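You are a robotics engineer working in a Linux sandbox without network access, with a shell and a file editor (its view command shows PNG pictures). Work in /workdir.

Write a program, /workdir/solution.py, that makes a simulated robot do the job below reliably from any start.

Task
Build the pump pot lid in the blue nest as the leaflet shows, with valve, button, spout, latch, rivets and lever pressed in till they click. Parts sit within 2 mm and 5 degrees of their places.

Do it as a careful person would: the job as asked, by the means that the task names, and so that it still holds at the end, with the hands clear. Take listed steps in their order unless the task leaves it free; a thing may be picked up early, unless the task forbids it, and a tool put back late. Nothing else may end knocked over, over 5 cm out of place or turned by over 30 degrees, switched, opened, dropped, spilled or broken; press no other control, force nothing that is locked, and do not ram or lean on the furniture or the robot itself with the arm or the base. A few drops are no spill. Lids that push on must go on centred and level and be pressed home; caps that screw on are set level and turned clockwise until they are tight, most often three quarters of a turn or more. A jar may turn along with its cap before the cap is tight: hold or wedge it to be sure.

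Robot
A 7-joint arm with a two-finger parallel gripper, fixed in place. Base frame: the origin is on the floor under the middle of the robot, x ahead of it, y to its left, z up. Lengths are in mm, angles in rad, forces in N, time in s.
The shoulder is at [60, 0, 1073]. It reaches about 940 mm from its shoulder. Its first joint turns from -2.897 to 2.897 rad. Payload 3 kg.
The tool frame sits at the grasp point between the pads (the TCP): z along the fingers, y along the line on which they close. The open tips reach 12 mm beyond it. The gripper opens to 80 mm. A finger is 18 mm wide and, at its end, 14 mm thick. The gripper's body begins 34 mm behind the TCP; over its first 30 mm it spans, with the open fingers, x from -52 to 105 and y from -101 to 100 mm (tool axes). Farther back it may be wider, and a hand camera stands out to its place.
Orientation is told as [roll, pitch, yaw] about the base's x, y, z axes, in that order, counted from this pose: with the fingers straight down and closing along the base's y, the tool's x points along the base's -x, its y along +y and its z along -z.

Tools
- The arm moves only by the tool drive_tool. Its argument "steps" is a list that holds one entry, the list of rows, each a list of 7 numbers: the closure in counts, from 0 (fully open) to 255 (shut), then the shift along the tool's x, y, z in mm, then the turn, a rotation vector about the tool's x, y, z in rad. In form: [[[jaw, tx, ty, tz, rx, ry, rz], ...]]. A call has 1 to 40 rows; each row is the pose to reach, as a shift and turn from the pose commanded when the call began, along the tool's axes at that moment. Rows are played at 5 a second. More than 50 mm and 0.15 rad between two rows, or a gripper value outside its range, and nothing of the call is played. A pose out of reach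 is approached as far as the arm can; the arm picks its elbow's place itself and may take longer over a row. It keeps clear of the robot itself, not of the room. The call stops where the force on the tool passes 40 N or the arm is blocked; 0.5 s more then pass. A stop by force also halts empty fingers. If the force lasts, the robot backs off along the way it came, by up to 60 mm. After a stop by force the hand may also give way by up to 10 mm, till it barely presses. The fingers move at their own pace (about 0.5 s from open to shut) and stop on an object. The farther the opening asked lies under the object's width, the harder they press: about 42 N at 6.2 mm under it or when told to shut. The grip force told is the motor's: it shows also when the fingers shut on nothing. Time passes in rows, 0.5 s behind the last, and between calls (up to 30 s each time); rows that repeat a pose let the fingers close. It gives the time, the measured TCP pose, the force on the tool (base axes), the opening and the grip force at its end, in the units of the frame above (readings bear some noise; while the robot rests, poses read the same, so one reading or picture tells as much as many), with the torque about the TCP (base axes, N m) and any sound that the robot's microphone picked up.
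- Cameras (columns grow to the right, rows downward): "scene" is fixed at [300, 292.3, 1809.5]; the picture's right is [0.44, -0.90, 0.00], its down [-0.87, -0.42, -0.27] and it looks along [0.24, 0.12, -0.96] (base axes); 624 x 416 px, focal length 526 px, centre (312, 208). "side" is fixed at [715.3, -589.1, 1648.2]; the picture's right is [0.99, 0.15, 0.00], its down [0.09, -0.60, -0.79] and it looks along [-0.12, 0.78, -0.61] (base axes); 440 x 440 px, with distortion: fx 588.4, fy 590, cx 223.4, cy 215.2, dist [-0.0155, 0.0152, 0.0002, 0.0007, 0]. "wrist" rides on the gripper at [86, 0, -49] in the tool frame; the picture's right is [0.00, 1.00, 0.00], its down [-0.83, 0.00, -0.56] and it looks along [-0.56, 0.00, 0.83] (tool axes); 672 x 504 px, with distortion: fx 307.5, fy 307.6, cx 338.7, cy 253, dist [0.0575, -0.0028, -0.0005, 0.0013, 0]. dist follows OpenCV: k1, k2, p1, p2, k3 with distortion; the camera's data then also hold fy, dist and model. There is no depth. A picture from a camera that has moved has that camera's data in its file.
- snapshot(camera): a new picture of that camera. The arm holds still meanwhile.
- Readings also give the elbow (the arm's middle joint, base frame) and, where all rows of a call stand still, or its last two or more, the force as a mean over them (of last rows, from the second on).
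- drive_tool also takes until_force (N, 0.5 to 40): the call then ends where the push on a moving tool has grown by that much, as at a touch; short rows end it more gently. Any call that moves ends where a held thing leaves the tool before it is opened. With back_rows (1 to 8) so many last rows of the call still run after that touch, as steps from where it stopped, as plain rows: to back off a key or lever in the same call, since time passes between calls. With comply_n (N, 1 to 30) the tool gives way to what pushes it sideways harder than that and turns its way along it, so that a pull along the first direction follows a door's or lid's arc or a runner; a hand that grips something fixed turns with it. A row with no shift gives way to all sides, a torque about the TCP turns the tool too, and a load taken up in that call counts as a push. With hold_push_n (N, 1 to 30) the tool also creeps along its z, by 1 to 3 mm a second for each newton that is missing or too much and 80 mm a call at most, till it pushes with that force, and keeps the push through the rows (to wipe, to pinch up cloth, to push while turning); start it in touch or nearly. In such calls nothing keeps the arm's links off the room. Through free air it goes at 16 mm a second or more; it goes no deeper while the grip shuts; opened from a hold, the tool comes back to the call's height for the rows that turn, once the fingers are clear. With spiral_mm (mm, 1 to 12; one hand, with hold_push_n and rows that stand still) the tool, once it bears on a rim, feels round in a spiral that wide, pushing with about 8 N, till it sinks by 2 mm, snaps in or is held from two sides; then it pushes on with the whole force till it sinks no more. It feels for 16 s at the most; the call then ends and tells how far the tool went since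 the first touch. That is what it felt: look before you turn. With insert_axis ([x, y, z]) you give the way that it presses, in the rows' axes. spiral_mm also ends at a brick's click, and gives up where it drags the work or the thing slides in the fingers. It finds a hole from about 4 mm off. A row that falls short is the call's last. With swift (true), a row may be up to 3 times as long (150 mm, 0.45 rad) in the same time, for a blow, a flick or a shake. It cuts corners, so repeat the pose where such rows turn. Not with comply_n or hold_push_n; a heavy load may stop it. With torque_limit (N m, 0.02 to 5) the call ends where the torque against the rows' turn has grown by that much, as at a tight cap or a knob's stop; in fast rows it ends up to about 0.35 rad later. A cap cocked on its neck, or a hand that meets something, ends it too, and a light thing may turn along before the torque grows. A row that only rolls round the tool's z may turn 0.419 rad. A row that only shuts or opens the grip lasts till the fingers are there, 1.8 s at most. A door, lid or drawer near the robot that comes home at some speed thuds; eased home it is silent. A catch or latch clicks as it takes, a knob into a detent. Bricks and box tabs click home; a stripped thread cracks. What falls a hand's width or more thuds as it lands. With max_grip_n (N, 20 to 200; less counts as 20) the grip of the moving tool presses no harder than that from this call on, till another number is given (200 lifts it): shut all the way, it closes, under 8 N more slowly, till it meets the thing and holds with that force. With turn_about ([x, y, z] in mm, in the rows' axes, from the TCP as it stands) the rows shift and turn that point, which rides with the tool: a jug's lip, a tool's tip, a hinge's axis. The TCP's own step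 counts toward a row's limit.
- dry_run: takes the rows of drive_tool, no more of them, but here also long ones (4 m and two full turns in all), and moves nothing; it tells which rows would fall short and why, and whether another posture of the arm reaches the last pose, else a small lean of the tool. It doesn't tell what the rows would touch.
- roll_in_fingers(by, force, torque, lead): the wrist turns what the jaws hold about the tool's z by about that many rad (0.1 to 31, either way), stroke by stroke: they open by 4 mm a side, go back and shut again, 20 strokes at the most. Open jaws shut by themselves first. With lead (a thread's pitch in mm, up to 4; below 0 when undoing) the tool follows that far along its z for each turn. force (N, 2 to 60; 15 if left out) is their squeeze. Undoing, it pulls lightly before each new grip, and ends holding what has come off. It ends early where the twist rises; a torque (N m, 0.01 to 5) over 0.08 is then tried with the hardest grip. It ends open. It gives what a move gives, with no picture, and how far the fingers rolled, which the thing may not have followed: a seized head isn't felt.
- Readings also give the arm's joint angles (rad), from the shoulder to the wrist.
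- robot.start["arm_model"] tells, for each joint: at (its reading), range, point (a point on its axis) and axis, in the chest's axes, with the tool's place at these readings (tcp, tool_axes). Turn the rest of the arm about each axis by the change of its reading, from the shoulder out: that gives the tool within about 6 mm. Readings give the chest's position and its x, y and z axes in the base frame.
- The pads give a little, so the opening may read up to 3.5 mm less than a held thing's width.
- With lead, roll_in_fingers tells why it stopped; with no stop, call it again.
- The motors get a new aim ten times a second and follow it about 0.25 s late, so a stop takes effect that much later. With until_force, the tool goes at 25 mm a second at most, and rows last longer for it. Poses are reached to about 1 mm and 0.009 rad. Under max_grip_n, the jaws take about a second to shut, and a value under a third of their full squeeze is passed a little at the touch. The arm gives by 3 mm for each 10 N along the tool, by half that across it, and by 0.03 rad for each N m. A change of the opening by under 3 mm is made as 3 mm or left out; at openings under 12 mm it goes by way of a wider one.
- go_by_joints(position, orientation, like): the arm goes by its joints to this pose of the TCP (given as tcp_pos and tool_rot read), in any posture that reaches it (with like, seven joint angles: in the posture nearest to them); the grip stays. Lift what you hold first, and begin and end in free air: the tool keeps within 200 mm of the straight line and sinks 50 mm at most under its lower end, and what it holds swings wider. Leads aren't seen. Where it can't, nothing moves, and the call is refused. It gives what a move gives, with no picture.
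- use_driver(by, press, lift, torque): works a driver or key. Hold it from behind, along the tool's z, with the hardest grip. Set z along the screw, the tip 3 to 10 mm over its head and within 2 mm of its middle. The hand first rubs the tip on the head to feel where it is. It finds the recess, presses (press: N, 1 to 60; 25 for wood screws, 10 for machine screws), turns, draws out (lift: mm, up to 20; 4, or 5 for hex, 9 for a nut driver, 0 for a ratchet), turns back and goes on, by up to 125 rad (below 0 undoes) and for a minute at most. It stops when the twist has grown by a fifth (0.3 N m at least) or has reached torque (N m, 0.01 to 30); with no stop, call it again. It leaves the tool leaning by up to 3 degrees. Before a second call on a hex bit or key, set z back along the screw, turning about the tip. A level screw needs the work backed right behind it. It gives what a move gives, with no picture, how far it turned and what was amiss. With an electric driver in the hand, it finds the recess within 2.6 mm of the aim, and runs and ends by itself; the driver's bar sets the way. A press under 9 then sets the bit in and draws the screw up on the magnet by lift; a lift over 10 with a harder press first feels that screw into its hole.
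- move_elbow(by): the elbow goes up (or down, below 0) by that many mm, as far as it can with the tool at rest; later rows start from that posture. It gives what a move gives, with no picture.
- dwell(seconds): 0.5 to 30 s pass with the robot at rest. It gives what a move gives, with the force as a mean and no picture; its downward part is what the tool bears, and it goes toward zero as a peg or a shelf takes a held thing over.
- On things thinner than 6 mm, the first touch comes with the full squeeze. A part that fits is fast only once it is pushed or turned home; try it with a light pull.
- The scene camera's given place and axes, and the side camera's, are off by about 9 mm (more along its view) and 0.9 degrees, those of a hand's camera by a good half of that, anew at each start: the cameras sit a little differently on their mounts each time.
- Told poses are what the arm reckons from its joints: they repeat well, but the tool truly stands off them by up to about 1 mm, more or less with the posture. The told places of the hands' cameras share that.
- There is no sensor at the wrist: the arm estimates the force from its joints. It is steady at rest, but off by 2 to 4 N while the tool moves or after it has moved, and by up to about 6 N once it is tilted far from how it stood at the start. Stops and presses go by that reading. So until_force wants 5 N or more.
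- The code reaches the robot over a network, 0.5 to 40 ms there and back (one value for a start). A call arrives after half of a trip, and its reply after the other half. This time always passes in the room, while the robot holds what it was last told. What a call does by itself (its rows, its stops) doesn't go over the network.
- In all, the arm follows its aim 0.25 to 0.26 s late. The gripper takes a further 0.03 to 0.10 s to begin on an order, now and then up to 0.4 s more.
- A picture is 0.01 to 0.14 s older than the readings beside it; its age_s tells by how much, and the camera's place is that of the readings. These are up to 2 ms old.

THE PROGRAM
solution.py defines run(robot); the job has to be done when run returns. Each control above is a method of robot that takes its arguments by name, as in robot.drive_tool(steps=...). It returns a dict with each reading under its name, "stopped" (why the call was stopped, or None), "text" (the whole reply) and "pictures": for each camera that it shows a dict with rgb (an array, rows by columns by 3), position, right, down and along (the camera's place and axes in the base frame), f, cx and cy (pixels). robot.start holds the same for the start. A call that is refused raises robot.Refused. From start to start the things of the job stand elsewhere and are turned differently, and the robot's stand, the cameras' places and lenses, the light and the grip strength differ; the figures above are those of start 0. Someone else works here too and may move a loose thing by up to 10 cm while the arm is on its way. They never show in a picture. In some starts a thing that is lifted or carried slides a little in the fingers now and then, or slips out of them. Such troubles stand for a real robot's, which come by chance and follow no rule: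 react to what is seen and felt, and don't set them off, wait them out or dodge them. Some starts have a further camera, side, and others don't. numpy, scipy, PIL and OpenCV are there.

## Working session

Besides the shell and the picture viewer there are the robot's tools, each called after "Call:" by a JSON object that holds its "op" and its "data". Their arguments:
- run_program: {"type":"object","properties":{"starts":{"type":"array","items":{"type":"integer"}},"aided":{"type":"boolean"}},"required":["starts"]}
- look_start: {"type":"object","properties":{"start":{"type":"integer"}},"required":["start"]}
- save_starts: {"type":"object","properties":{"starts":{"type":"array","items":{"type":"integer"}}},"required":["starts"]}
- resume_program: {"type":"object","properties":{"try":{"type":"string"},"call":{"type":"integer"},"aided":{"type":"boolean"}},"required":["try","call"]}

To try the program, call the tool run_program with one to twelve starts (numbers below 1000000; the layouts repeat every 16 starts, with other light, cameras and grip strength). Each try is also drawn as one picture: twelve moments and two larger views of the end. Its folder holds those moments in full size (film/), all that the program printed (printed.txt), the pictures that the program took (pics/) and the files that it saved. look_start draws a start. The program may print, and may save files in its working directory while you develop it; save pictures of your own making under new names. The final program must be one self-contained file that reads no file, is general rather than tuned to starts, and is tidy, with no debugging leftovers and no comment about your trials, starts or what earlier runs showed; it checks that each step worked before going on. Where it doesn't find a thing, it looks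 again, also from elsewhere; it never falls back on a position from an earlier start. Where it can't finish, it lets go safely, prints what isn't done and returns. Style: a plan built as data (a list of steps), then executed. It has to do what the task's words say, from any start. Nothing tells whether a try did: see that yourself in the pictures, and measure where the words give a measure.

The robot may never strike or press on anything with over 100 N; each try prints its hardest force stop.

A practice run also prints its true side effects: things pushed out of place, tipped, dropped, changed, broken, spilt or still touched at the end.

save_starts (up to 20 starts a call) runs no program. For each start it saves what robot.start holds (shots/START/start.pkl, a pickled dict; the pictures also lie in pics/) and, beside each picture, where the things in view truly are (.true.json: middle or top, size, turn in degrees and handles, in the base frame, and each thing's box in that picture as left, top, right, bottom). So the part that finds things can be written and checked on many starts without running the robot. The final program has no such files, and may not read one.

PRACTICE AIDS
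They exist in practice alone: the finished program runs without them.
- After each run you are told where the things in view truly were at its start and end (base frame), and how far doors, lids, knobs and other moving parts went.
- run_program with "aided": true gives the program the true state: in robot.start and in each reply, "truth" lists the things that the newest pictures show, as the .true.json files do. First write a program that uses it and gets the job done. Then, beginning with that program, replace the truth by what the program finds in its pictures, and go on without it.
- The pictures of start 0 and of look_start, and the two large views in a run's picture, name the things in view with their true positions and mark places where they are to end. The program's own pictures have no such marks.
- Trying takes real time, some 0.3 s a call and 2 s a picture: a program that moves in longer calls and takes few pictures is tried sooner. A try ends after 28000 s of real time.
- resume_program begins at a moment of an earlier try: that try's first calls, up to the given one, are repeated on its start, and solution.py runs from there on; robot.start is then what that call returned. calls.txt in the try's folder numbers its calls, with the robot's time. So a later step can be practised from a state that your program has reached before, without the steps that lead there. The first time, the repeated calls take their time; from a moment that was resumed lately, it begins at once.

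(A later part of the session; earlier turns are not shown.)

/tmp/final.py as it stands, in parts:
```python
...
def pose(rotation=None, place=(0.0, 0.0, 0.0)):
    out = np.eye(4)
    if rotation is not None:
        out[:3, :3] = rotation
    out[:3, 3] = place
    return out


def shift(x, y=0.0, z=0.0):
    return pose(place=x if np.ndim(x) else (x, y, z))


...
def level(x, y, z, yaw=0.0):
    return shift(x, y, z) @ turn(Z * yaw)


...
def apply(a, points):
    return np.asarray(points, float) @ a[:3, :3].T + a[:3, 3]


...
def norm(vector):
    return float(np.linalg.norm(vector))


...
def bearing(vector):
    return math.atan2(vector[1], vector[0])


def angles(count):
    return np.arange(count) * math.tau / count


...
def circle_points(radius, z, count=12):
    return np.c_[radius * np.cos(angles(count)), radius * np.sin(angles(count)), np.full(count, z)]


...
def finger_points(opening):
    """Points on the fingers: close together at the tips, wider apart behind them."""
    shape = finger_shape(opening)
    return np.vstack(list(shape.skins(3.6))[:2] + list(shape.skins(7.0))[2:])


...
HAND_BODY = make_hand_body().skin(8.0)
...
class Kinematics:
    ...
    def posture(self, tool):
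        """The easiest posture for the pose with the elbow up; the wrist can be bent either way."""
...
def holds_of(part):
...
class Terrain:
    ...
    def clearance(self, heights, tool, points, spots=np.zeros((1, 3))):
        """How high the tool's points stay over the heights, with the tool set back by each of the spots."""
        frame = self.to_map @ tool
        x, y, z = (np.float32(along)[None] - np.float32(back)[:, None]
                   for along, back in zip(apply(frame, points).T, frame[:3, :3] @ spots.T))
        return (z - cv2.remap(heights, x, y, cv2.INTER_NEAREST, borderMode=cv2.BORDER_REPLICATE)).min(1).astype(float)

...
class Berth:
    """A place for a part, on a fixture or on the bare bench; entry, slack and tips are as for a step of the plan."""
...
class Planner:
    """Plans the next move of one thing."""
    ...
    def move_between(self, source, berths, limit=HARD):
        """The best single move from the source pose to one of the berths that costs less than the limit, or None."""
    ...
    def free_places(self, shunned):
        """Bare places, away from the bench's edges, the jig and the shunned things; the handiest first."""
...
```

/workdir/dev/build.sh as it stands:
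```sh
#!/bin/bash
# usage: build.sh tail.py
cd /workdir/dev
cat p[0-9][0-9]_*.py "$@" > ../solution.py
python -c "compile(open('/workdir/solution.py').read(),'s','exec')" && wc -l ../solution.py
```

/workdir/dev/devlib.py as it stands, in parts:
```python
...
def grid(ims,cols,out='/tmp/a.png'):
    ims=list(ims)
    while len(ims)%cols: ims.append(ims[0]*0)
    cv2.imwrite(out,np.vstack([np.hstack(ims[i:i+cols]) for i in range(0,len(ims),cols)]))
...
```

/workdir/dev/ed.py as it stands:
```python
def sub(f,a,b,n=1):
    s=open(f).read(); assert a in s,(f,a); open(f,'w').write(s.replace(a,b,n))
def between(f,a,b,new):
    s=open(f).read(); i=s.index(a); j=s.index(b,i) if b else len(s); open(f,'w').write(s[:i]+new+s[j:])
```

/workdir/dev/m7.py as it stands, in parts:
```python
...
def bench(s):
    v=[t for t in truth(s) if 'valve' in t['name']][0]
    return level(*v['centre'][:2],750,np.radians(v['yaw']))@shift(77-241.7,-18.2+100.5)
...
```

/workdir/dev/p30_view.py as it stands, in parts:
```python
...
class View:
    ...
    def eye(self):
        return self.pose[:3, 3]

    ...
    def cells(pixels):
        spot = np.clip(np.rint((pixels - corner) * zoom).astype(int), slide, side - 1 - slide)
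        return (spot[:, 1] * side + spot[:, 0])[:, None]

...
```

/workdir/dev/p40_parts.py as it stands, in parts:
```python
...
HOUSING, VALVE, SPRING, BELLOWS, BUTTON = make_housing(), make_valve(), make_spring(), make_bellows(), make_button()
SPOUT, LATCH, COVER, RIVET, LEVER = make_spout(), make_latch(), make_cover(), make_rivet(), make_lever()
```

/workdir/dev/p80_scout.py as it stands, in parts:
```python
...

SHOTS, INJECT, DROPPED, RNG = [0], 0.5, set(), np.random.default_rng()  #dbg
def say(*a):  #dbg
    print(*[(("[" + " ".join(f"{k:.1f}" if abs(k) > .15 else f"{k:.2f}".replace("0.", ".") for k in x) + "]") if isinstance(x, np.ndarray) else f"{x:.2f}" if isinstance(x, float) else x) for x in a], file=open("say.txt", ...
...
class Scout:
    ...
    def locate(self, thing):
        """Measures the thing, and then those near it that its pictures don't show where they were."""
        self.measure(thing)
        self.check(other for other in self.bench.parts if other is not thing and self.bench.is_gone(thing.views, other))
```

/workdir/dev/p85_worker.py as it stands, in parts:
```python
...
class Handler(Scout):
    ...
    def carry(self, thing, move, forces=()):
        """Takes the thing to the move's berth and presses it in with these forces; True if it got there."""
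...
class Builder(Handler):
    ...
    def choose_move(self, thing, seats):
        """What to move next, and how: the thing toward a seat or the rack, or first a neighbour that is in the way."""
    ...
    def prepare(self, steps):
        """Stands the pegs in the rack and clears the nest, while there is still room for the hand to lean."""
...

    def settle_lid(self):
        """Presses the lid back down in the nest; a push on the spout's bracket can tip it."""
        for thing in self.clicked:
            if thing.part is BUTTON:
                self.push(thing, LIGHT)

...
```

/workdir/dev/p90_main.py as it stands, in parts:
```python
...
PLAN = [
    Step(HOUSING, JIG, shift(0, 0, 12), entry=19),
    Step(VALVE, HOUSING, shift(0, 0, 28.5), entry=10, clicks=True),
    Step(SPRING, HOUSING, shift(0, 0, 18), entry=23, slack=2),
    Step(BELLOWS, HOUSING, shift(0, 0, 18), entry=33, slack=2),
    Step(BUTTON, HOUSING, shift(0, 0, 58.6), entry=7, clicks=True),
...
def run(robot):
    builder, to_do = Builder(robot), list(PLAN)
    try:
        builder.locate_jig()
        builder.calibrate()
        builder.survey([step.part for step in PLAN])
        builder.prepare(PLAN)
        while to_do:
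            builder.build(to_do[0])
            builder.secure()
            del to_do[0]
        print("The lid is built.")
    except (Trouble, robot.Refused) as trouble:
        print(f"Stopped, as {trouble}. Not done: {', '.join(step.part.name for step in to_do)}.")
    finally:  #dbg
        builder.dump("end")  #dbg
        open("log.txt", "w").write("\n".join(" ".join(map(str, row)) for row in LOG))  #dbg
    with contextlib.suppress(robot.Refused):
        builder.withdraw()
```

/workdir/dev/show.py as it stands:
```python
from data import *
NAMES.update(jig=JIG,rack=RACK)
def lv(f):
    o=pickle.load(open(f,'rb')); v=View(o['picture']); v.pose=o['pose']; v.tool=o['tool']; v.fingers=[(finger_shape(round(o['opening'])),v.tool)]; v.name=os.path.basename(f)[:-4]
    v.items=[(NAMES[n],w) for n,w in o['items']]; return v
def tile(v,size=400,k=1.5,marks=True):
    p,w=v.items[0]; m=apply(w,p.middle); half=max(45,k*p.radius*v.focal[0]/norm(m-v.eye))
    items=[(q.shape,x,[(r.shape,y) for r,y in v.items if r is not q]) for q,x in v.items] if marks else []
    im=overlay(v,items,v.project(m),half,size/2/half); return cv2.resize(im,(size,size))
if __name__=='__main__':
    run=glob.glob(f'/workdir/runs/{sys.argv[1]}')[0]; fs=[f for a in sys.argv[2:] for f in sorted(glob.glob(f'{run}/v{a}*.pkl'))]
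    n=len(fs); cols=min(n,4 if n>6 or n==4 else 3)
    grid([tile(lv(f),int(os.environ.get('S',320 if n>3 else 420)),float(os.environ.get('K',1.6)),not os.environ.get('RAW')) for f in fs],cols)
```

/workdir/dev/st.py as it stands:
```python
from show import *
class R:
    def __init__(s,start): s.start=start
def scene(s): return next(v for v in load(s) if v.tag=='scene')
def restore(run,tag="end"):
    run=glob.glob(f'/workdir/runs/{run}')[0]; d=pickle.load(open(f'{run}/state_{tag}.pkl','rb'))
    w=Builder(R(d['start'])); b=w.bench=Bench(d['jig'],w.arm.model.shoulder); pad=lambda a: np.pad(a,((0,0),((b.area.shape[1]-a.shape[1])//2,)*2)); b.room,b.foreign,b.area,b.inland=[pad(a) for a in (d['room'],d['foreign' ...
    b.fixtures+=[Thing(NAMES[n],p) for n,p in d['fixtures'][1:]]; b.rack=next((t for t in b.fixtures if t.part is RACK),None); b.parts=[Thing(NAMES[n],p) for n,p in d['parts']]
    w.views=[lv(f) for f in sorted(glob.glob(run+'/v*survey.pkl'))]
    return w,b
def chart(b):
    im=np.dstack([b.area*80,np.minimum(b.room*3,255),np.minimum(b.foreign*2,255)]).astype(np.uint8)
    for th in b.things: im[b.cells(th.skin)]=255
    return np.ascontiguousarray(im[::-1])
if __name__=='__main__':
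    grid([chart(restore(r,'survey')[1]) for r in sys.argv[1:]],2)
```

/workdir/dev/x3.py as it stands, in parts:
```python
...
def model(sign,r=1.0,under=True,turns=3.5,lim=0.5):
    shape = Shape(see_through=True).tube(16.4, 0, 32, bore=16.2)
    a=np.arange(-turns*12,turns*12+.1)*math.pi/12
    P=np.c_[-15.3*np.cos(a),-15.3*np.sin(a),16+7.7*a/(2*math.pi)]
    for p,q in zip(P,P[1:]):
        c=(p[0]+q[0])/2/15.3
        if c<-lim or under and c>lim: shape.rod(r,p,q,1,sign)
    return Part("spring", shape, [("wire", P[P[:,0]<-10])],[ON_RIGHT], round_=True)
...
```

```bash
cd /workdir/dev; export OMP_NUM_THREADS=1; cat > x7.py <<'E'
from st import *
w,b=restore('027_start54'); h=next(t for t in b.fixtures if t.part is HOUSING)
def desc(m): return m and (round(m.cost,2),m.hold.width,[round(math.degrees(math.acos(min(1,-(x@m.tool)[2,2])))*np.sign((x@m.tool)[2,0])) for x in (m.source,m.target)],round(m.short,1),m.berth.base and m.berth.base.part.name,round(m.target[2,2],2))
for part,z,rest in ((SPRING,18,1),(BELLOWS,18,1),(BUTTON,58.6,1),(BUTTON,58.6,2)):
    th=next(t for t in b.parts if t.part is part); old=th.pose
    seat=Berth(h.pose@shift(0,0,z),h,23,2)
    for yaw in (0.26,1.0,1.8,2.6,3.4,5):
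        th.pose=level(224,677,b.top,yaw)@part.rests[rest]; t=time.time()
        r=w.choose_move(th,[seat]); print(part.name,rest,yaw,r and (r[0].part.name,desc(r[1])),round(time.time()-t,1))
    th.pose=old
E
time python x7.py
```

```text
spring 1 0.26 ('spring', (np.float64(0.03), 33, [0, 0], np.float64(0.0), None, np.float64(0.0))) 4.7
spring 1 1.0 ('spring', (np.float64(0.1), 33, [0, 0], np.float64(0.0), None, np.float64(0.0))) 3.5
spring 1 1.8 ('spring', (np.float64(0.08), 33, [0, 0], np.float64(0.0), None, np.float64(0.0))) 3.5
spring 1 2.6 ('spring', (np.float64(0.05), 33, [0, 0], np.float64(0.0), None, np.float64(0.0))) 3.3
spring 1 3.4 ('spring', (np.float64(0.03), 33, [0, 0], np.float64(0.0), None, np.float64(0.0))) 3.5
spring 1 5 ('spring', (np.float64(3.16), 33, [50, -40], np.float64(2.0), 'housing', np.float64(1.0))) 1.2
bellows 1 0.26 ('bellows', (np.float64(3.2), 56, [35, -55], np.float64(1.8), 'housing', np.float64(1.0))) 1.2
bellows 1 1.0 ('bellows', (np.float64(0.09), 56, [0, 0], np.float64(0.0), None, np.float64(0.0))) 4.0
bellows 1 1.8 ('bellows', (np.float64(0.06), 56, [0, 0], np.float64(0.0), None, np.float64(0.0))) 4.3
bellows 1 2.6 ('bellows', (np.float64(3.02), 56, [35, -55], np.float64(1.8), 'housing', np.float64(1.0))) 0.6
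bellows 1 3.4 ('bellows', (np.float64(3.18), 56, [35, -55], np.float64(1.8), 'housing', np.float64(1.0))) 0.6
bellows 1 5 ('bellows', (np.float64(2.22), 56, [50, -40], np.float64(1.8), 'housing', np.float64(1.0))) 1.3
button 1 0.26 ('button', (np.float64(1.99), 50, [35, -55], np.float64(0.0), 'housing', np.float64(1.0))) 0.6
button 1 1.0 ('button', (np.float64(3.1), 50, [25, -65], np.float64(0.0), 'housing', np.float64(1.0))) 0.5
button 1 1.8 ('button', (np.float64(2.72), 50, [25, -65], np.float64(0.0), 'housing', np.float64(1.0))) 0.5
button 1 2.6 ('button', (np.float64(1.81), 50, [45, -45], np.float64(0.0), 'housing', np.float64(1.0))) 0.3
button 1 3.4 ('button', (np.float64(1.78), 50, [45, -45], np.float64(0.0), 'housing', np.float64(1.0))) 0.3
button 1 5 ('button', (np.float64(1.81), 50, [45, -45], np.float64(0.0), 'housing', np.float64(1.0))) 0.3
button 2 0.26 ('button', (np.float64(2.81), 50, [-30, 60], np.float64(0.7), None, np.float64(0.0))) 5.7
button 2 1.0 ('button', (np.float64(2.81), 50, [-30, 60], np.float64(0.7), None, np.float64(0.0))) 5.3
button 2 1.8 ('button', (np.float64(2.82), 50, [-30, 60], np.float64(0.7), None, np.float64(0.0))) 5.3
button 2 2.6 ('button', (np.float64(2.82), 50, [-30, 60], np.float64(0.7), None, np.float64(0.0))) 5.6
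button 2 3.4 ('button', (np.float64(2.81), 50, [-30, 60], np.float64(0.7), None, np.float64(0.0))) 5.6
button 2 5 ('button', (np.float64(2.82), 50, [-30, 60], np.float64(0.7), None, np.float64(0.0))) 6.1
real	1m8.864s
user	1m12.730s
sys	0m5.712s
```

```bash
cd /workdir/dev; export OMP_NUM_THREADS=1; cat > e.py <<'E'
from ed import *
sub('p90_main.py','''        builder.prepare(PLAN)
''','''        builder.prepare(PLAN)
        TOPPLED and builder.topple()  #dbg
''')
sub('p80_scout.py','SHOTS, INJECT,','TOPPLED = True  #dbg\nSHOTS, INJECT,')
sub('p85_worker.py','''    def settle_lid(self):''','''    def topple(self):  #dbg
        thing = next(t for t in self.bench.parts if t.part is SPRING); self.locate(thing)  #dbg
        planner = Planner(self.bench, self.arm, thing)  #dbg
        for place, yaw in itertools.product(planner.free_places([]), RNG.permutation(angles(12))):  #dbg
            move = planner.move_between(thing.pose, [Berth(level(*place, yaw) @ SPRING.rests[1], slack=3)], 6)  #dbg
            if move: say("TOPPLE"); self.carry(thing, move); return  #dbg
    def settle_lid(self):''')
E
python e.py; sed -i 's/= \[0\], 0.5, set()/= [0], 0.3, set()/' p80_scout.py; ./build.sh
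```

```text
2490 ../solution.py
```

Call:
{"op": "run_program", "data": {"starts": [54,55,57,62,63,64], "aided": true}}

```text
start 54: the program ran to its end; ended at 1218 s after 847 calls; force stops 0; side effects: none; picture: runs/028_start54/film.png
truly, at the start (base frame, mm): black lid housing middle [283.0, 601.0, 779.0], turned -146.0 degrees; large steel spring middle [184.0, 549.0, 766.0], turned 58.0 degrees; white pump bellows middle [274.0, 433.0, 770.0], turned -119.0 degrees; blue lid cover middle [635.0, 377.0, 764.0], turned -45.0 degrees; green air valve middle [494.0, 317.0, 781.0], turned -45.0 degrees; grey pump button middle [144.0, 672.0, 764.0], turned 82.0 degrees; chrome spout middle [391.0, 312.0, 761.0], turned -50.0 degrees; red thumb latch middle [496.0, 399.0, 757.0], turned 74.0 degrees; white push rivet middle [452.0, 622.0, 756.0], turned 75.0 degrees; white push rivet middle [568.0, 499.0, 756.0], turned -171.0 degrees; white push rivet middle [629.0, 167.0, 756.0], turned -134.0 degrees; yellow lock lever middle [524.0, 285.0, 783.0], turned -45.0 degrees; red plug middle [-105.0, 776.0, 757.0], turned -136.0 degrees; yellow plug middle [-74.0, 807.0, 757.0], turned -136.0 degrees
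truly, at the end (base frame, mm): black lid housing middle [426.0, 481.0, 791.0], turned -45.0 degrees; large steel spring middle [435.0, 490.0, 796.0], turned -122.0 degrees; white pump bellows middle [435.0, 491.0, 800.0], turned -108.0 degrees; blue lid cover middle [635.0, 377.0, 764.0], turned -45.0 degrees; green air valve middle [435.0, 491.0, 792.0], turned -66.0 degrees; grey pump button middle [435.0, 491.0, 828.0], turned 87.0 degrees; chrome spout middle [583.0, 196.0, 774.0], turned -44.0 degrees; red thumb latch middle [668.0, 554.0, 757.0], turned -91.0 degrees; white push rivet middle [466.0, 289.0, 778.0], turned -140.0 degrees; white push rivet middle [522.0, 232.0, 778.0], turned -136.0 degrees; white push rivet middle [494.0, 260.0, 778.0], turned -157.0 degrees; yellow lock lever middle [524.0, 285.0, 783.0], turned -45.0 degrees; leaflet middle [682.0, 708.0, 883.0], turned -45.0 degrees; box of air valves middle [955.0, 523.0, 835.0], turned -39.0 degrees; box of spouts middle [951.0, 527.0, 780.0], turned -48.0 degrees
Trying again, as the latch slipped out.
Trying again, as the latch slipped out.
Trying again, as the rivet slipped out.
Trying again, as the rivet slipped out.
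Trying again, as the rivet slipped out.
Trying again, as the rivet slipped out.
Trying again, as the rivet slipped out.
Trying again, as the rivet slipped out.
Trying again, as the housing slipped out.
Trying again, as the latch slipped out.
Stopped, as there is no way to take the latch. Not done: latch, spout, cover, rivet, rivet, rivet, lever.

start 55: the program ran to its end; ended at 1802 s after 1421 calls; force stops 0; side effects: none; picture: runs/028_start55/film.png
truly, at the start (base frame, mm): black lid housing middle [253.0, 699.0, 779.0], turned 116.0 degrees; large steel spring middle [398.0, 653.0, 766.0], turned -32.0 degrees; white pump bellows middle [465.0, 572.0, 770.0], turned 22.0 degrees; blue lid cover middle [578.0, 418.0, 764.0], turned -176.0 degrees; green air valve middle [423.0, 317.0, 781.0], turned -45.0 degrees; grey pump button middle [307.0, 308.0, 764.0], turned -43.0 degrees; chrome spout middle [373.0, 233.0, 761.0], turned -102.0 degrees; red thumb latch middle [534.0, 125.0, 757.0], turned -48.0 degrees; white push rivet middle [393.0, 544.0, 764.0], turned 24.0 degrees; white push rivet middle [284.0, 531.0, 756.0], turned -42.0 degrees; white push rivet middle [362.0, 318.0, 756.0], turned -66.0 degrees; yellow lock lever middle [453.0, 285.0, 783.0], turned -45.0 degrees
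truly, at the end (base frame, mm): black lid housing middle [355.0, 483.0, 791.0], turned -45.0 degrees; large steel spring middle [364.0, 493.0, 796.0], turned 27.0 degrees; white pump bellows middle [364.0, 493.0, 800.0], turned 78.0 degrees; blue lid cover middle [364.0, 493.0, 827.0], turned -44.0 degrees; green air valve middle [364.0, 493.0, 792.0], turned -65.0 degrees; grey pump button middle [364.0, 493.0, 828.0], turned -83.0 degrees; chrome spout middle [313.0, 440.0, 794.0], turned -45.0 degrees; red thumb latch middle [408.0, 537.0, 809.0], turned -45.0 degrees; white push rivet middle [354.0, 452.0, 822.0], turned -88.0 degrees; white push rivet middle [334.0, 522.0, 822.0], turned -74.0 degrees; white push rivet middle [405.0, 504.0, 822.0], turned -98.0 degrees; yellow lock lever middle [389.0, 459.0, 827.0], turned -45.0 degrees; leaflet middle [584.0, 696.0, 883.0], turned -44.0 degrees
Trying again, as the spout slipped out.
Trying again, as the latch slipped out.
Trying again, as the rivet slipped out.
Trying again, as the rivet slipped out.
Trying again, as the rivet slipped out.
Trying again, as the button slipped out.
Trying again, as the spring slipped out.
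Trying again, as the button isn't where it was.
Trying again, as the cover slipped out.
Trying again, as the rivet slipped out.
Trying again, as the rivet slipped out.
Trying again, as the lever slipped out.
Trying again, as the lever slipped out.
The lid is built.

start 57: the program ran to its end; ended at 1298 s after 1013 calls; force stops 0; side effects: none; picture: runs/028_start57/film.png
truly, at the start (base frame, mm): black lid housing middle [225.0, 744.0, 779.0], turned -161.0 degrees; large steel spring middle [73.0, 667.0, 766.0], turned -62.0 degrees; white pump bellows middle [404.0, 688.0, 770.0], turned -102.0 degrees; blue lid cover middle [671.0, 353.0, 764.0], turned 80.0 degrees; green air valve middle [458.0, 352.0, 781.0], turned -45.0 degrees; grey pump button middle [591.0, 454.0, 764.0], turned -90.0 degrees; chrome spout middle [291.0, 399.0, 761.0], turned -113.0 degrees; red thumb latch middle [331.0, 532.0, 765.0], turned -110.0 degrees; white push rivet middle [503.0, 474.0, 756.0], turned -49.0 degrees; white push rivet middle [194.0, 503.0, 756.0], turned 76.0 degrees; white push rivet middle [417.0, 219.0, 756.0], turned 85.0 degrees; yellow lock lever middle [488.0, 320.0, 783.0], turned -45.0 degrees
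truly, at the end (base frame, mm): black lid housing middle [391.0, 518.0, 791.0], turned -46.0 degrees; large steel spring middle [401.0, 528.0, 796.0], turned 148.0 degrees; white pump bellows middle [401.0, 527.0, 800.0], turned -111.0 degrees; blue lid cover middle [401.0, 527.0, 827.0], turned -46.0 degrees; green air valve middle [400.0, 527.0, 792.0], turned -26.0 degrees; grey pump button middle [401.0, 527.0, 828.0], turned -96.0 degrees; chrome spout middle [348.0, 476.0, 794.0], turned -46.0 degrees; red thumb latch middle [445.0, 571.0, 809.0], turned -46.0 degrees; white push rivet middle [389.0, 487.0, 822.0], turned 12.0 degrees; white push rivet middle [371.0, 557.0, 822.0], turned -157.0 degrees; white push rivet middle [441.0, 537.0, 822.0], turned 170.0 degrees; yellow lock lever middle [425.0, 491.0, 827.0], turned -46.0 degrees; leaflet middle [610.0, 746.0, 883.0], turned -46.0 degrees
Trying again, as the latch slipped out.
Trying again, as the latch slipped out.
Trying again, as the rivet slipped out.
Trying again, as the housing slipped out.
Trying again, as the spout slipped out.
The lid is built.

start 62: the program ran to its end; ended at 1320 s after 1014 calls; force stops 0; side effects: none; picture: runs/028_start62/film.png
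truly, at the start (base frame, mm): black lid housing middle [206.0, 796.0, 779.0], turned -167.0 degrees; large steel spring middle [399.0, 436.0, 766.0], turned 35.0 degrees; white pump bellows middle [532.0, 733.0, 770.0], turned -115.0 degrees; blue lid cover middle [783.0, 481.0, 764.0], turned -43.0 degrees; green air valve middle [529.0, 423.0, 781.0], turned -45.0 degrees; grey pump button middle [369.0, 720.0, 764.0], turned -2.0 degrees; chrome spout middle [672.0, 345.0, 761.0], turned -106.0 degrees; red thumb latch middle [601.0, 573.0, 757.0], turned -87.0 degrees; white push rivet middle [639.0, 395.0, 756.0], turned 75.0 degrees; white push rivet middle [413.0, 599.0, 764.0], turned -127.0 degrees; white push rivet middle [608.0, 667.0, 756.0], turned -143.0 degrees; yellow lock lever middle [559.0, 391.0, 783.0], turned -45.0 degrees
truly, at the end (base frame, mm): black lid housing middle [461.0, 588.0, 791.0], turned -45.0 degrees; large steel spring middle [471.0, 597.0, 796.0], turned 90.0 degrees; white pump bellows middle [471.0, 598.0, 800.0], turned 152.0 degrees; blue lid cover middle [471.0, 597.0, 827.0], turned -45.0 degrees; green air valve middle [471.0, 598.0, 792.0], turned -23.0 degrees; grey pump button middle [471.0, 598.0, 828.0], turned 92.0 degrees; chrome spout middle [419.0, 546.0, 794.0], turned -45.0 degrees; red thumb latch middle [515.0, 642.0, 809.0], turned -45.0 degrees; white push rivet middle [460.0, 557.0, 822.0], turned 147.0 degrees; white push rivet middle [441.0, 627.0, 822.0], turned -108.0 degrees; white push rivet middle [512.0, 609.0, 822.0], turned -159.0 degrees; yellow lock lever middle [496.0, 563.0, 827.0], turned -45.0 degrees; leaflet middle [687.0, 814.0, 883.0], turned -48.0 degrees
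Trying again, as the spout slipped out.
Trying again, as the latch slipped out.
Trying again, as the rivet slipped out.
Trying again, as the spring slipped out.
The lid is built.

start 63: the program ran to its end; ended at 1486 s after 1235 calls; force stops 1, the hardest at 40 N; side effects: none; picture: runs/028_start63/film.png
truly, at the start (base frame, mm): black lid housing middle [120.0, 760.0, 779.0], turned 84.0 degrees; large steel spring middle [391.0, 587.0, 766.0], turned 40.0 degrees; white pump bellows middle [258.0, 547.0, 770.0], turned 137.0 degrees; blue lid cover middle [668.0, 303.0, 764.0], turned 93.0 degrees; green air valve middle [493.0, 317.0, 781.0], turned -45.0 degrees; grey pump button middle [387.0, 334.0, 764.0], turned -121.0 degrees; chrome spout middle [443.0, 244.0, 761.0], turned 136.0 degrees; red thumb latch middle [602.0, 405.0, 757.0], turned 113.0 degrees; white push rivet middle [323.0, 566.0, 756.0], turned -73.0 degrees; white push rivet middle [453.0, 416.0, 759.0], turned -7.0 degrees; white push rivet middle [545.0, 486.0, 756.0], turned -54.0 degrees; yellow lock lever middle [524.0, 285.0, 783.0], turned -45.0 degrees; red plug middle [-106.0, 776.0, 757.0], turned -136.0 degrees; yellow plug middle [-74.0, 807.0, 757.0], turned -136.0 degrees; blue plug middle [-42.0, 839.0, 757.0], turned -136.0 degrees
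truly, at the end (base frame, mm): black lid housing middle [425.0, 481.0, 791.0], turned -45.0 degrees; large steel spring middle [435.0, 491.0, 796.0], turned 165.0 degrees; white pump bellows middle [435.0, 491.0, 800.0], turned 132.0 degrees; blue lid cover middle [435.0, 491.0, 827.0], turned -45.0 degrees; green air valve middle [435.0, 491.0, 792.0], turned -66.0 degrees; grey pump button middle [435.0, 491.0, 828.0], turned -78.0 degrees; chrome spout middle [383.0, 439.0, 794.0], turned -45.0 degrees; red thumb latch middle [480.0, 535.0, 809.0], turned -45.0 degrees; white push rivet middle [476.0, 502.0, 822.0], turned 22.0 degrees; white push rivet middle [424.0, 450.0, 822.0], turned 34.0 degrees; white push rivet middle [405.0, 521.0, 822.0], turned 107.0 degrees; yellow lock lever middle [459.0, 456.0, 827.0], turned -46.0 degrees; leaflet middle [652.0, 700.0, 883.0], turned -30.0 degrees
Trying again, as the rivet slipped out.
Trying again, as the rivet slipped out.
Trying again, as the rivet slipped out.
Trying again, as the rivet slipped out.
Trying again, as the housing slipped out.
Trying again, as the spring slipped out.
Trying again, as the button slipped out.
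Trying again, as the rivet slipped out.
The lid is built.

start 64: the program ran to its end; ended at 1527 s after 1150 calls; force stops 0; side effects: none; picture: runs/028_start64/film.png
truly, at the start (base frame, mm): black lid housing middle [327.0, 730.0, 779.0], turned 166.0 degrees; large steel spring middle [359.0, 443.0, 766.0], turned 1.0 degrees; white pump bellows middle [409.0, 328.0, 770.0], turned -140.0 degrees; blue lid cover middle [718.0, 425.0, 764.0], turned -154.0 degrees; green air valve middle [600.0, 282.0, 781.0], turned -45.0 degrees; grey pump button middle [491.0, 241.0, 764.0], turned -140.0 degrees; chrome spout middle [552.0, 319.0, 761.0], turned -25.0 degrees; red thumb latch middle [763.0, 143.0, 757.0], turned -166.0 degrees; white push rivet middle [469.0, 563.0, 756.0], turned 108.0 degrees; white push rivet middle [640.0, 121.0, 756.0], turned 111.0 degrees; white push rivet middle [655.0, 303.0, 756.0], turned 32.0 degrees; yellow lock lever middle [630.0, 250.0, 783.0], turned -45.0 degrees
truly, at the end (base frame, mm): black lid housing middle [531.0, 448.0, 791.0], turned -44.0 degrees; large steel spring middle [541.0, 458.0, 796.0], turned -179.0 degrees; white pump bellows middle [540.0, 458.0, 800.0], turned -155.0 degrees; blue lid cover middle [541.0, 458.0, 827.0], turned -44.0 degrees; green air valve middle [541.0, 457.0, 792.0], turned -23.0 degrees; grey pump button middle [540.0, 458.0, 828.0], turned -138.0 degrees; chrome spout middle [490.0, 405.0, 794.0], turned -45.0 degrees; red thumb latch middle [585.0, 502.0, 809.0], turned -44.0 degrees; white push rivet middle [531.0, 417.0, 822.0], turned -154.0 degrees; white push rivet middle [511.0, 487.0, 822.0], turned -47.0 degrees; white push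 rivet middle [581.0, 469.0, 822.0], turned -158.0 degrees; yellow lock lever middle [566.0, 423.0, 827.0], turned -43.0 degrees; leaflet middle [788.0, 661.0, 883.0], turned -49.0 degrees
Trying again, as the latch slipped out.
Trying again, as the rivet slipped out.
Trying again, as the rivet slipped out.
Trying again, as the spring slipped out.
Trying again, as the button slipped out.
Trying again, as the cover slipped out.
The lid is built.
```

```bash
cd /workdir/dev; export OMP_NUM_THREADS=1; tail -32 ../runs/028_start54/say.txt | cut -c1-200; grep -A12 TOPPLE ../runs/028_start5[457]/say.txt | grep -i -E "spring|hover|load|TOPPLE" | cut -c1-200 | head -20; grep -h "inspect spring" ../runs/028_*/say.txt | cut -c1-150;  grep -l leaflet ../runs/*_start63/* ../runs/*_start15/* ../runs/*start47/* 2>/dev/null | head; grep -rh -A12 '"leaflet"' ../shots/15/pics/*side*.true.json | head -20
```

```text
 near [-0.5 0.5] [-0.5 -.07]
 down [-0.2 0.6 1.0] [0.3 -2.0 5.7] []
   pushing 4.80 [0.4 0.5 -1.2] [-1.8 -3.2 12.2] ['heard: snap']
 pressed -0.08
 SEATED button 117 0.76 base 0.79 [-0.2 .14 0.7] tilt 0.77 yaw 0.00 err [-0.6 1.1 0.3]
inspect latch 119 [(0.82, 0)] err [-0.5 -0.7 .10]
 move latch 0.15 w 24 lean -5 0 short 0.00 HOUSING
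 hover 121 0.76 [-.05 .00 -.04]
 grip 23.50 24 [-0.3 0.4 0.9]
 route [(140, 50), (190, 50), (232, 28), (267, 28), (255, 28), (237, 28), (224, 28), (220, 28), (222, 29), (232, 29), (245, 90), (270, 90)]
INJECT latch [84.6 103.0 49.5]
TROUBLE the latch slipped out
 touch button 1.43 [.10 -1.2 6.7] []
   pushing 7.44 [0.5 0.6 .00] [-0.4 -2.7 21.2] []
 pushed 1.53 [1.2 0.3 3.1]
inspect latch 122 [(0.0, 1), (0.8, 110)] err [-1.0 1.1 -.00]
inspect latch 124 [(0.79, 0)] err [-1.1 0.9 -0.3]
SHOVE latch [108.6 210.5 7.2] (0, [39.0, -68.0, 0.0], 29)
 shoved [26.1 -39.0 11.1] [2.6 -1.4 -0.7] ['the forearm leant on something, up to 33 N', 'hardest press of base, trunk or arm so far: 33 N', 'stopped in row 18: touch']
inspect latch 126 [(0.0, 1), (0.56, 22), (0.86, 25)] err [-0.9 0.8 -0.2]
SHOVE latch [120.9 208.5 7.5] None
SETBACK there is no way to take the latch
CHECK cover
inspect cover 128 [(0.73, 1)] err [-0.7 0.8 -.10]
inspect latch 130 [(0.65, 0), (0.66, 0), (0.66, 0)] err [-0.9 0.8 -0.5]
SHOVE latch [120.9 208.5 7.2] None
SETBACK there is no way to take the latch
CHECK cover
inspect cover 132 [(0.71, 0)] err [-0.8 0.8 -0.4]
inspect latch 134 [(0.62, 0), (0.61, 0), (0.61, 0)] err [-1.0 0.8 -0.5]
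SHOVE latch [120.8 208.4 7.1] None
SETBACK there is no way to take the latch
../runs/028_start54/say.txt:TOPPLE
../runs/028_start54/say.txt- move spring 2.38 w 33 lean 59 -30 short 0.00 ASIDE
../runs/028_start54/say.txt- hover 76 0.45 [0.2 -.07 -.02]
../runs/028_start54/say.txt- load 77 0.67 [1.0 -0.4 0.8] [.00 .00 .00] err [-0.6 0.8 1.9]
../runs/028_start54/say.txt- hover 80 0.85 [-0.2 .00 0.4]
../runs/028_start55/say.txt:TOPPLE
../runs/028_start55/say.txt- move spring 3.13 w 33 lean -35 55 short 3.00 ASIDE
../runs/028_start55/say.txt- hover 85 0.40 [.01 .04 .10]
../runs/028_start55/say.txt- load 86 0.60 [0.7 0.9 0.5] [.02 .01 -.00] err [0.4 1.2 0.5]
../runs/028_start55/say.txt-CHECK spring
../runs/028_start55/say.txt-inspect spring 89 [(0.2, 1), (0.68, 4)] err [-0.6 0.3 -0.3]
../runs/028_start55/say.txt- hover 91 0.77 [-0.3 -0.2 0.5]
../runs/028_start57/say.txt:TOPPLE
../runs/028_start57/say.txt- move spring 3.31 w 33 lean 54 -35 short 3.00 ASIDE
../runs/028_start57/say.txt- hover 66 0.43 [.15 -.07 .01]
../runs/028_start57/say.txt- load 67 0.73 [-.02 -1.1 1.2] [-.00 -.00 -.00] err [1.8 -1.1 1.7]
../runs/028_start57/say.txt- hover 70 0.88 [0.2 -.11 .02]
inspect spring 74 [(0.57, 1), (0.57, 1), (0.57, 1)] err [-1.6 0.5 -0.4]
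inspect spring 84 [(0.1, 1), (0.72, 4)] err [3.1 -1.6 -0.3]
inspect spring 96 [(0.77, 0)] err [3.0 -1.5 0.2]
inspect spring 100 [(0.77, 1)] err [3.6 0.9 0.4]
inspect spring 83 [(0.64, 1), (0.64, 1), (0.64, 1)] err [-0.9 0.7 .10]
inspect spring 89 [(0.2, 1), (0.68, 4)] err [-0.6 0.3 -0.3]
inspect spring 101 [(0.63, 1), (0.48, 2), (0.64, 2), (0.48, 283)] err [-1.2 2.6 0.4]
inspect spring 104 [(0.0, 0), (0.63, 89)] err [-1.0 0.9 .00]
inspect spring 106 [(0.69, 0)] err [-0.7 1.1 .10]
inspect spring 64 [(0.5, 0), (0.5, 0), (0.5, 0)] err [0.8 -0.9 -0.6]
inspect spring 84 [(0.34, 1), (0.75, 1)] err [1.8 -.10 -.10]
inspect spring 70 [(0.53, 1), (0.52, 1), (0.52, 1)] err [-1.1 -0.5 -0.9]
inspect spring 81 [(0.0, 3), (0.14, 25), (0.69, 46)] err [2.2 5.3 -1.1]
inspect spring 83 [(0.75, 0)] err [2.0 5.2 -1.2]
inspect spring 89 [(0.68, 0), (0.72, 8)] err [-2.2 -1.6 -1.1]
inspect spring 94 [(0.14, 1), (0.74, 3)] err [0.9 -0.6 -0.3]
inspect spring 98 [(0.79, 1)] err [-1.6 -1.2 .10]
inspect spring 79 [(0.56, 1), (0.54, 1), (0.55, 1)] err [.10 -.10 .10]
inspect spring 98 [(0.33, 1), (0.82, 8)] err [3.0 -5.0 -0.7]
inspect spring 102 [(0.55, 3), (0.75, 9)] err [2.7 0.4 -0.2]
inspect spring 105 [(0.03, 1), (0.71, 105)] err [-0.5 -.10 -0.6]
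inspect spring 107 [(0.54, 0), (0.55, 1), (0.54, 0), (0.47, 321)] err [-0.2 -0.7 -0.4]
inspect spring 73 [(0.69, 0)] err [-0.2 -0.3 .10]
inspect spring 90 [(0.73, 3)] err [-2.3 3.8 0.9]
inspect spring 93 [(0.0, 0), (0.73, 169)] err [0.9 -3.5 -0.7]
inspect spring 95 [(0.46, 2), (0.82, 3)] err [-2.1 -3.3 -0.7]
inspect spring 99 [(0.68, 1)] err [-2.2 1.8 -0.3]
../runs/007_start15/snap001sur.pkl
../runs/007_start15/snap002cal.pkl
../runs/007_start15/snap003cal.pkl
../runs/007_start15/snap005cal.pkl
../runs/007_start15/snap006cal.pkl
../runs/007_start15/snap007sur.pkl
../runs/007_start15/snap008scene.pkl
../runs/007_start15/snap009sur.pkl
../runs/007_start15/snap011cover.pkl
../runs/007_start15/snap013latch.pkl
```

```bash
cd /workdir/dev; export OMP_NUM_THREADS=1; cat > x8.py <<'E'
from st import *
import re
w,b=restore('028_start54'); run='/workdir/runs/028_start54'
ims=[cv2.resize(lv(glob.glob(f'{run}/v{k}*')[0]).rgb.astype(np.uint8),(672,504)) for k in ('124','125','130')]
c=chart(b); ims.append(cv2.resize(c,(672,504)))
grid(ims,2)
print(b.jig.pose.round(2))
E
python x8.py; grep -h "forearm\|leant" ../runs/0*/log.txt | cut -c1-260; grep -l "leant" ../runs/0*/log.txt; ls ../runs/028_start54 | grep -v pkl
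```

```text
[[  0.71   0.71   0.   434.24]
 [ -0.71   0.71   0.   492.77]
 [  0.     0.     1.   749.38]
 [  0.     0.     0.     1.  ]]
735.0 [527.4 291.3 795.5] [3.0, 2.6, 1.2] 11.6 ['the forearm leant on something, up to 7 N']
735.9 [527.4 291.2 795.4] [2.8, 2.3, 1.5] 19.6 ['the forearm leant on something, up to 7 N']
1078.6 [631.9 593.5 773. ] [3.0, -2.4, -0.7] 0.0 [0.83, 1.14, -0.04, 1.2, -0.32, 0.32, 0.58] ['the forearm leant on something, up to 14 N']
1082.7 [657.2 553.1 778.5] [2.6, -1.4, -0.7] 0.0 [0.75, 1.09, -0.02, 1.3, -0.33, 0.26, 0.52] ['the forearm leant on something, up to 33 N', 'hardest press of base, trunk or arm so far: 33 N', 'stopped in row 18: touch']
../runs/011_start5/log.txt
../runs/028_start54/log.txt
calls.txt
film
film.png
log.txt
pics
printed.txt
say.txt
solution.py
```

View /tmp/a.png

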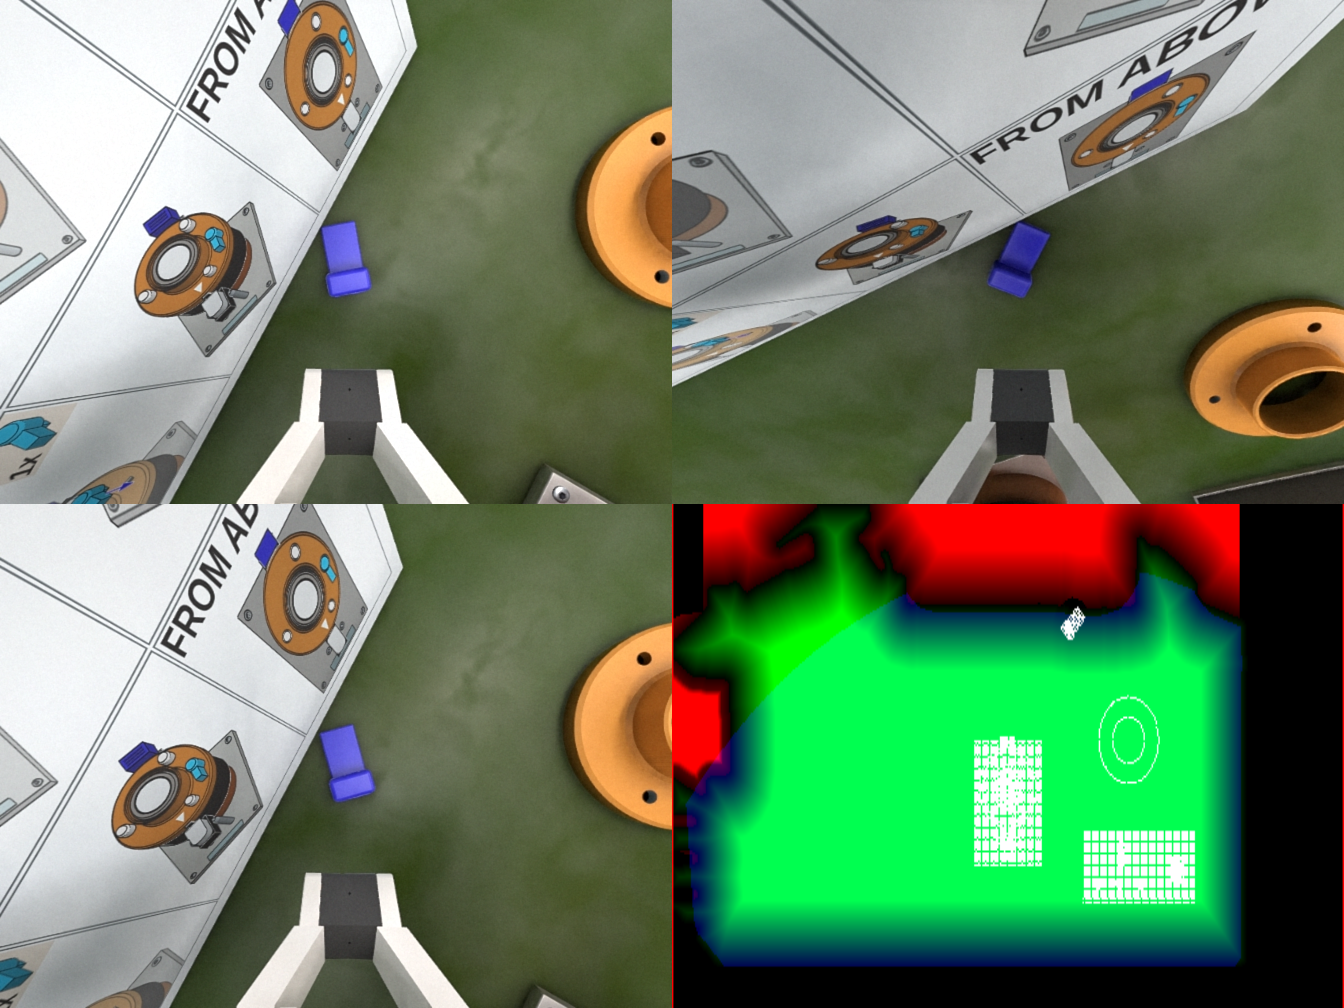

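View /workdir/runs/028_start54/film.png

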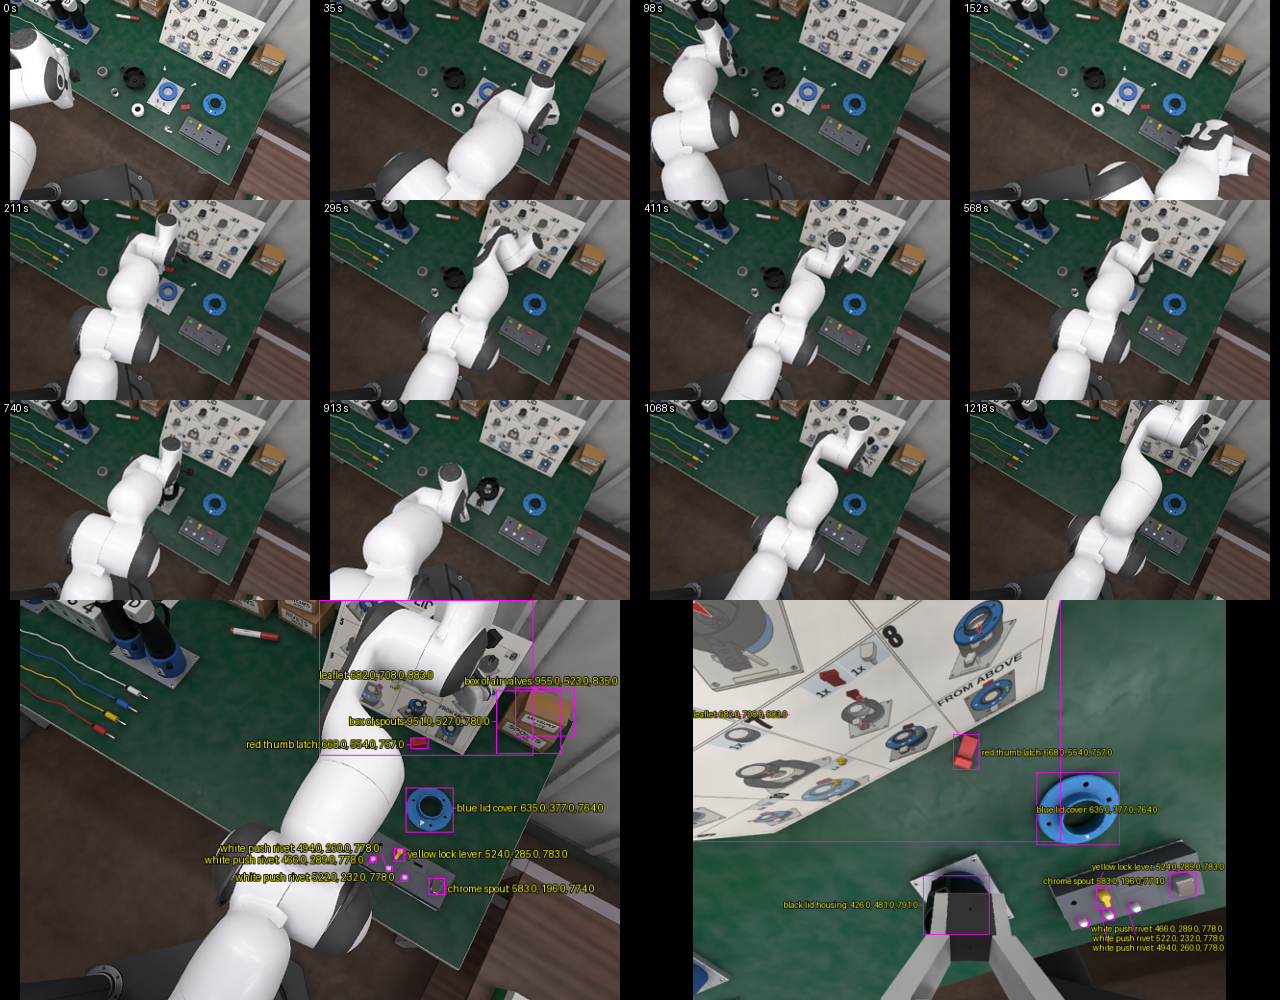

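```bash
cd /workdir/dev; export OMP_NUM_THREADS=1; cat > x9.py <<'E'
from st import *
w,b=restore('028_start54'); th=next(t for t in b.parts if t.part is LATCH); print(th.pose.round(2), w.arm.model.shoulder, norm((th.middle-w.arm.model.shoulder)[:2]))
P=Planner(b,w.arm,th); T=P.terrain
cnt=collections.Counter(); ok=[]
for hold in holds_of(LATCH):
    where=th.pose
    if not(hold.least<15 and where[2, :3] @ hold.tool[:3, 2] < -0.42 and abs(where[2, :3] @ hold.tool[:3, 1]) < 0.55): continue
    tool=where@hold.tool
    fingers = np.vstack([finger_points(hold.opening), finger_points(hold.width)])
    tips = T.clearance(T.tight, tool, fingers, hold.spots)
    usual = hold.spots[np.argmin(hold.costs + 20 * (tips < 0.0) + (tips  < 1.0))]
    hand=T.clearance(T.wide, tool, HAND_BODY, usual[None])[0]
    t2=tool@shift(-usual); m,j,wr=w.arm.model.posture(t2)
    uw=T.clearance(T.wide,np.eye(4),(wr[:, None] + circle_points(45, -58)).reshape(-1, 3))[0]
    ln=round(math.degrees(math.acos(min(1,-tool[2,2])))*np.sign(tool[2,0]))
    if ln%15==0 or (tips.max()>0 and hand>0): print(hold.width,'lean',ln,'dir',round(math.degrees(bearing(tool[:3,2]))),'tips %.0f hand %.0f margin %.2f wrist %.0f'%(tips.max(),hand,m,uw))
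print([ (y,round(float(b.foreign[b.cells(apply(b.jig.pose,(121,y,0)))]))) for y in range(200,330,10)])
E
python x9.py
```

```text
[[ -0.02  -0.    -1.   660.19]
 [ -1.     0.01   0.02 554.89]
 [  0.01   1.    -0.   752.  ]
 [  0.     0.     0.     1.  ]] [  60.2    0.  1073. ] 822.1841007377059
24 lean 60 dir 179 tips -25 hand -184 margin -inf wrist -105
24 lean -60 dir 179 tips -25 hand -184 margin -inf wrist -105
24 lean 45 dir 179 tips -14 hand -145 margin -inf wrist -104
24 lean -45 dir 179 tips -14 hand -147 margin -inf wrist -104
24 lean 30 dir 180 tips -1 hand -117 margin -inf wrist -102
24 lean -30 dir 180 tips -1 hand -124 margin -inf wrist -102
24 lean 15 dir -180 tips 9 hand -81 margin -inf wrist -90
24 lean -15 dir -180 tips 9 hand -88 margin -inf wrist -90
24 lean 0 dir -75 tips 11 hand -66 margin -inf wrist -94
24 lean 0 dir -75 tips 11 hand -66 margin -inf wrist -94
24 lean -15 dir -2 tips 10 hand -52 margin 0.36 wrist 36
24 lean 15 dir -2 tips 10 hand -52 margin 0.36 wrist 36
24 lean -30 dir -2 tips 9 hand -35 margin 0.57 wrist -1
24 lean 30 dir -2 tips 9 hand -35 margin 0.57 wrist -1
24 lean -45 dir -1 tips 9 hand -25 margin 0.27 wrist -25
24 lean 45 dir -1 tips 9 hand -25 margin 0.58 wrist -25
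24 lean -60 dir -1 tips 9 hand -60 margin -0.10 wrist -41
24 lean 60 dir -1 tips 9 hand -30 margin 0.57 wrist -41
19.8 lean 60 dir 179 tips -62 hand -204 margin -inf wrist -136
19.8 lean -60 dir 179 tips -62 hand -204 margin -inf wrist -136
19.8 lean 45 dir 179 tips -47 hand -176 margin -inf wrist -136
19.8 lean -45 dir 179 tips -47 hand -176 margin -inf wrist -136
19.8 lean 30 dir 180 tips -33 hand -150 margin -inf wrist -135
19.8 lean -30 dir 180 tips -33 hand -150 margin -inf wrist -135
19.8 lean 15 dir -180 tips -23 hand -126 margin -inf wrist -133
19.8 lean -15 dir -180 tips -23 hand -126 margin -inf wrist -133
19.8 lean 0 dir -75 tips -12 hand -103 margin -inf wrist -133
19.8 lean 0 dir -75 tips -12 hand -103 margin -inf wrist -133
19.8 lean -15 dir -2 tips -4 hand -88 margin -0.04 wrist 48
19.8 lean 15 dir -2 tips -4 hand -88 margin -0.04 wrist 48
19.8 lean -30 dir -2 tips -2 hand -73 margin 0.42 wrist -15
19.8 lean 30 dir -2 tips -2 hand -73 margin 0.42 wrist -15
19.8 lean -45 dir -1 tips -0 hand -62 margin 0.35 wrist -42
19.8 lean 45 dir -1 tips -0 hand -62 margin 0.49 wrist -42
19.8 lean -60 dir -1 tips 2 hand -53 margin -0.06 wrist -46
19.8 lean 60 dir -1 tips 2 hand -48 margin 0.53 wrist -46
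40 lean 60 dir 89 tips -19 hand -42 margin 0.50 wrist 7
40 lean -60 dir 89 tips -19 hand -60 margin 0.50 wrist 7
40 lean 45 dir 89 tips -19 hand -39 margin 0.52 wrist 28
40 lean -45 dir 89 tips -19 hand -39 margin 0.52 wrist 28
40 lean 30 dir 89 tips -21 hand -49 margin 0.28 wrist 54
40 lean -30 dir 89 tips -21 hand -49 margin 0.46 wrist 54
40 lean 15 dir 89 tips -24 hand -65 margin -0.08 wrist 92
40 lean -15 dir 89 tips -24 hand -65 margin 0.16 wrist 92
40 lean 0 dir -75 tips -26 hand -83 margin -inf wrist -121
40 lean 0 dir -75 tips -26 hand -80 margin -inf wrist -118
40 lean -15 dir -91 tips -26 hand -114 margin -inf wrist -119
40 lean 15 dir -91 tips -26 hand -105 margin -inf wrist -119
40 lean -30 dir -91 tips -35 hand -162 margin -inf wrist -121
40 lean 30 dir -91 tips -35 hand -129 margin -inf wrist -121
40 lean -45 dir -91 tips -46 hand -197 margin -inf wrist -122
40 lean 45 dir -91 tips -46 hand -158 margin -inf wrist -122
40 lean -60 dir -91 tips -60 hand -234 margin -inf wrist -124
40 lean 60 dir -91 tips -60 hand -196 margin -inf wrist -124
[(200, 0), (210, 0), (220, 0), (230, 0), (240, 0), (250, 54), (260, 70), (270, 85), (280, 97), (290, 113), (300, 133), (310, 145), (320, 161)]
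```

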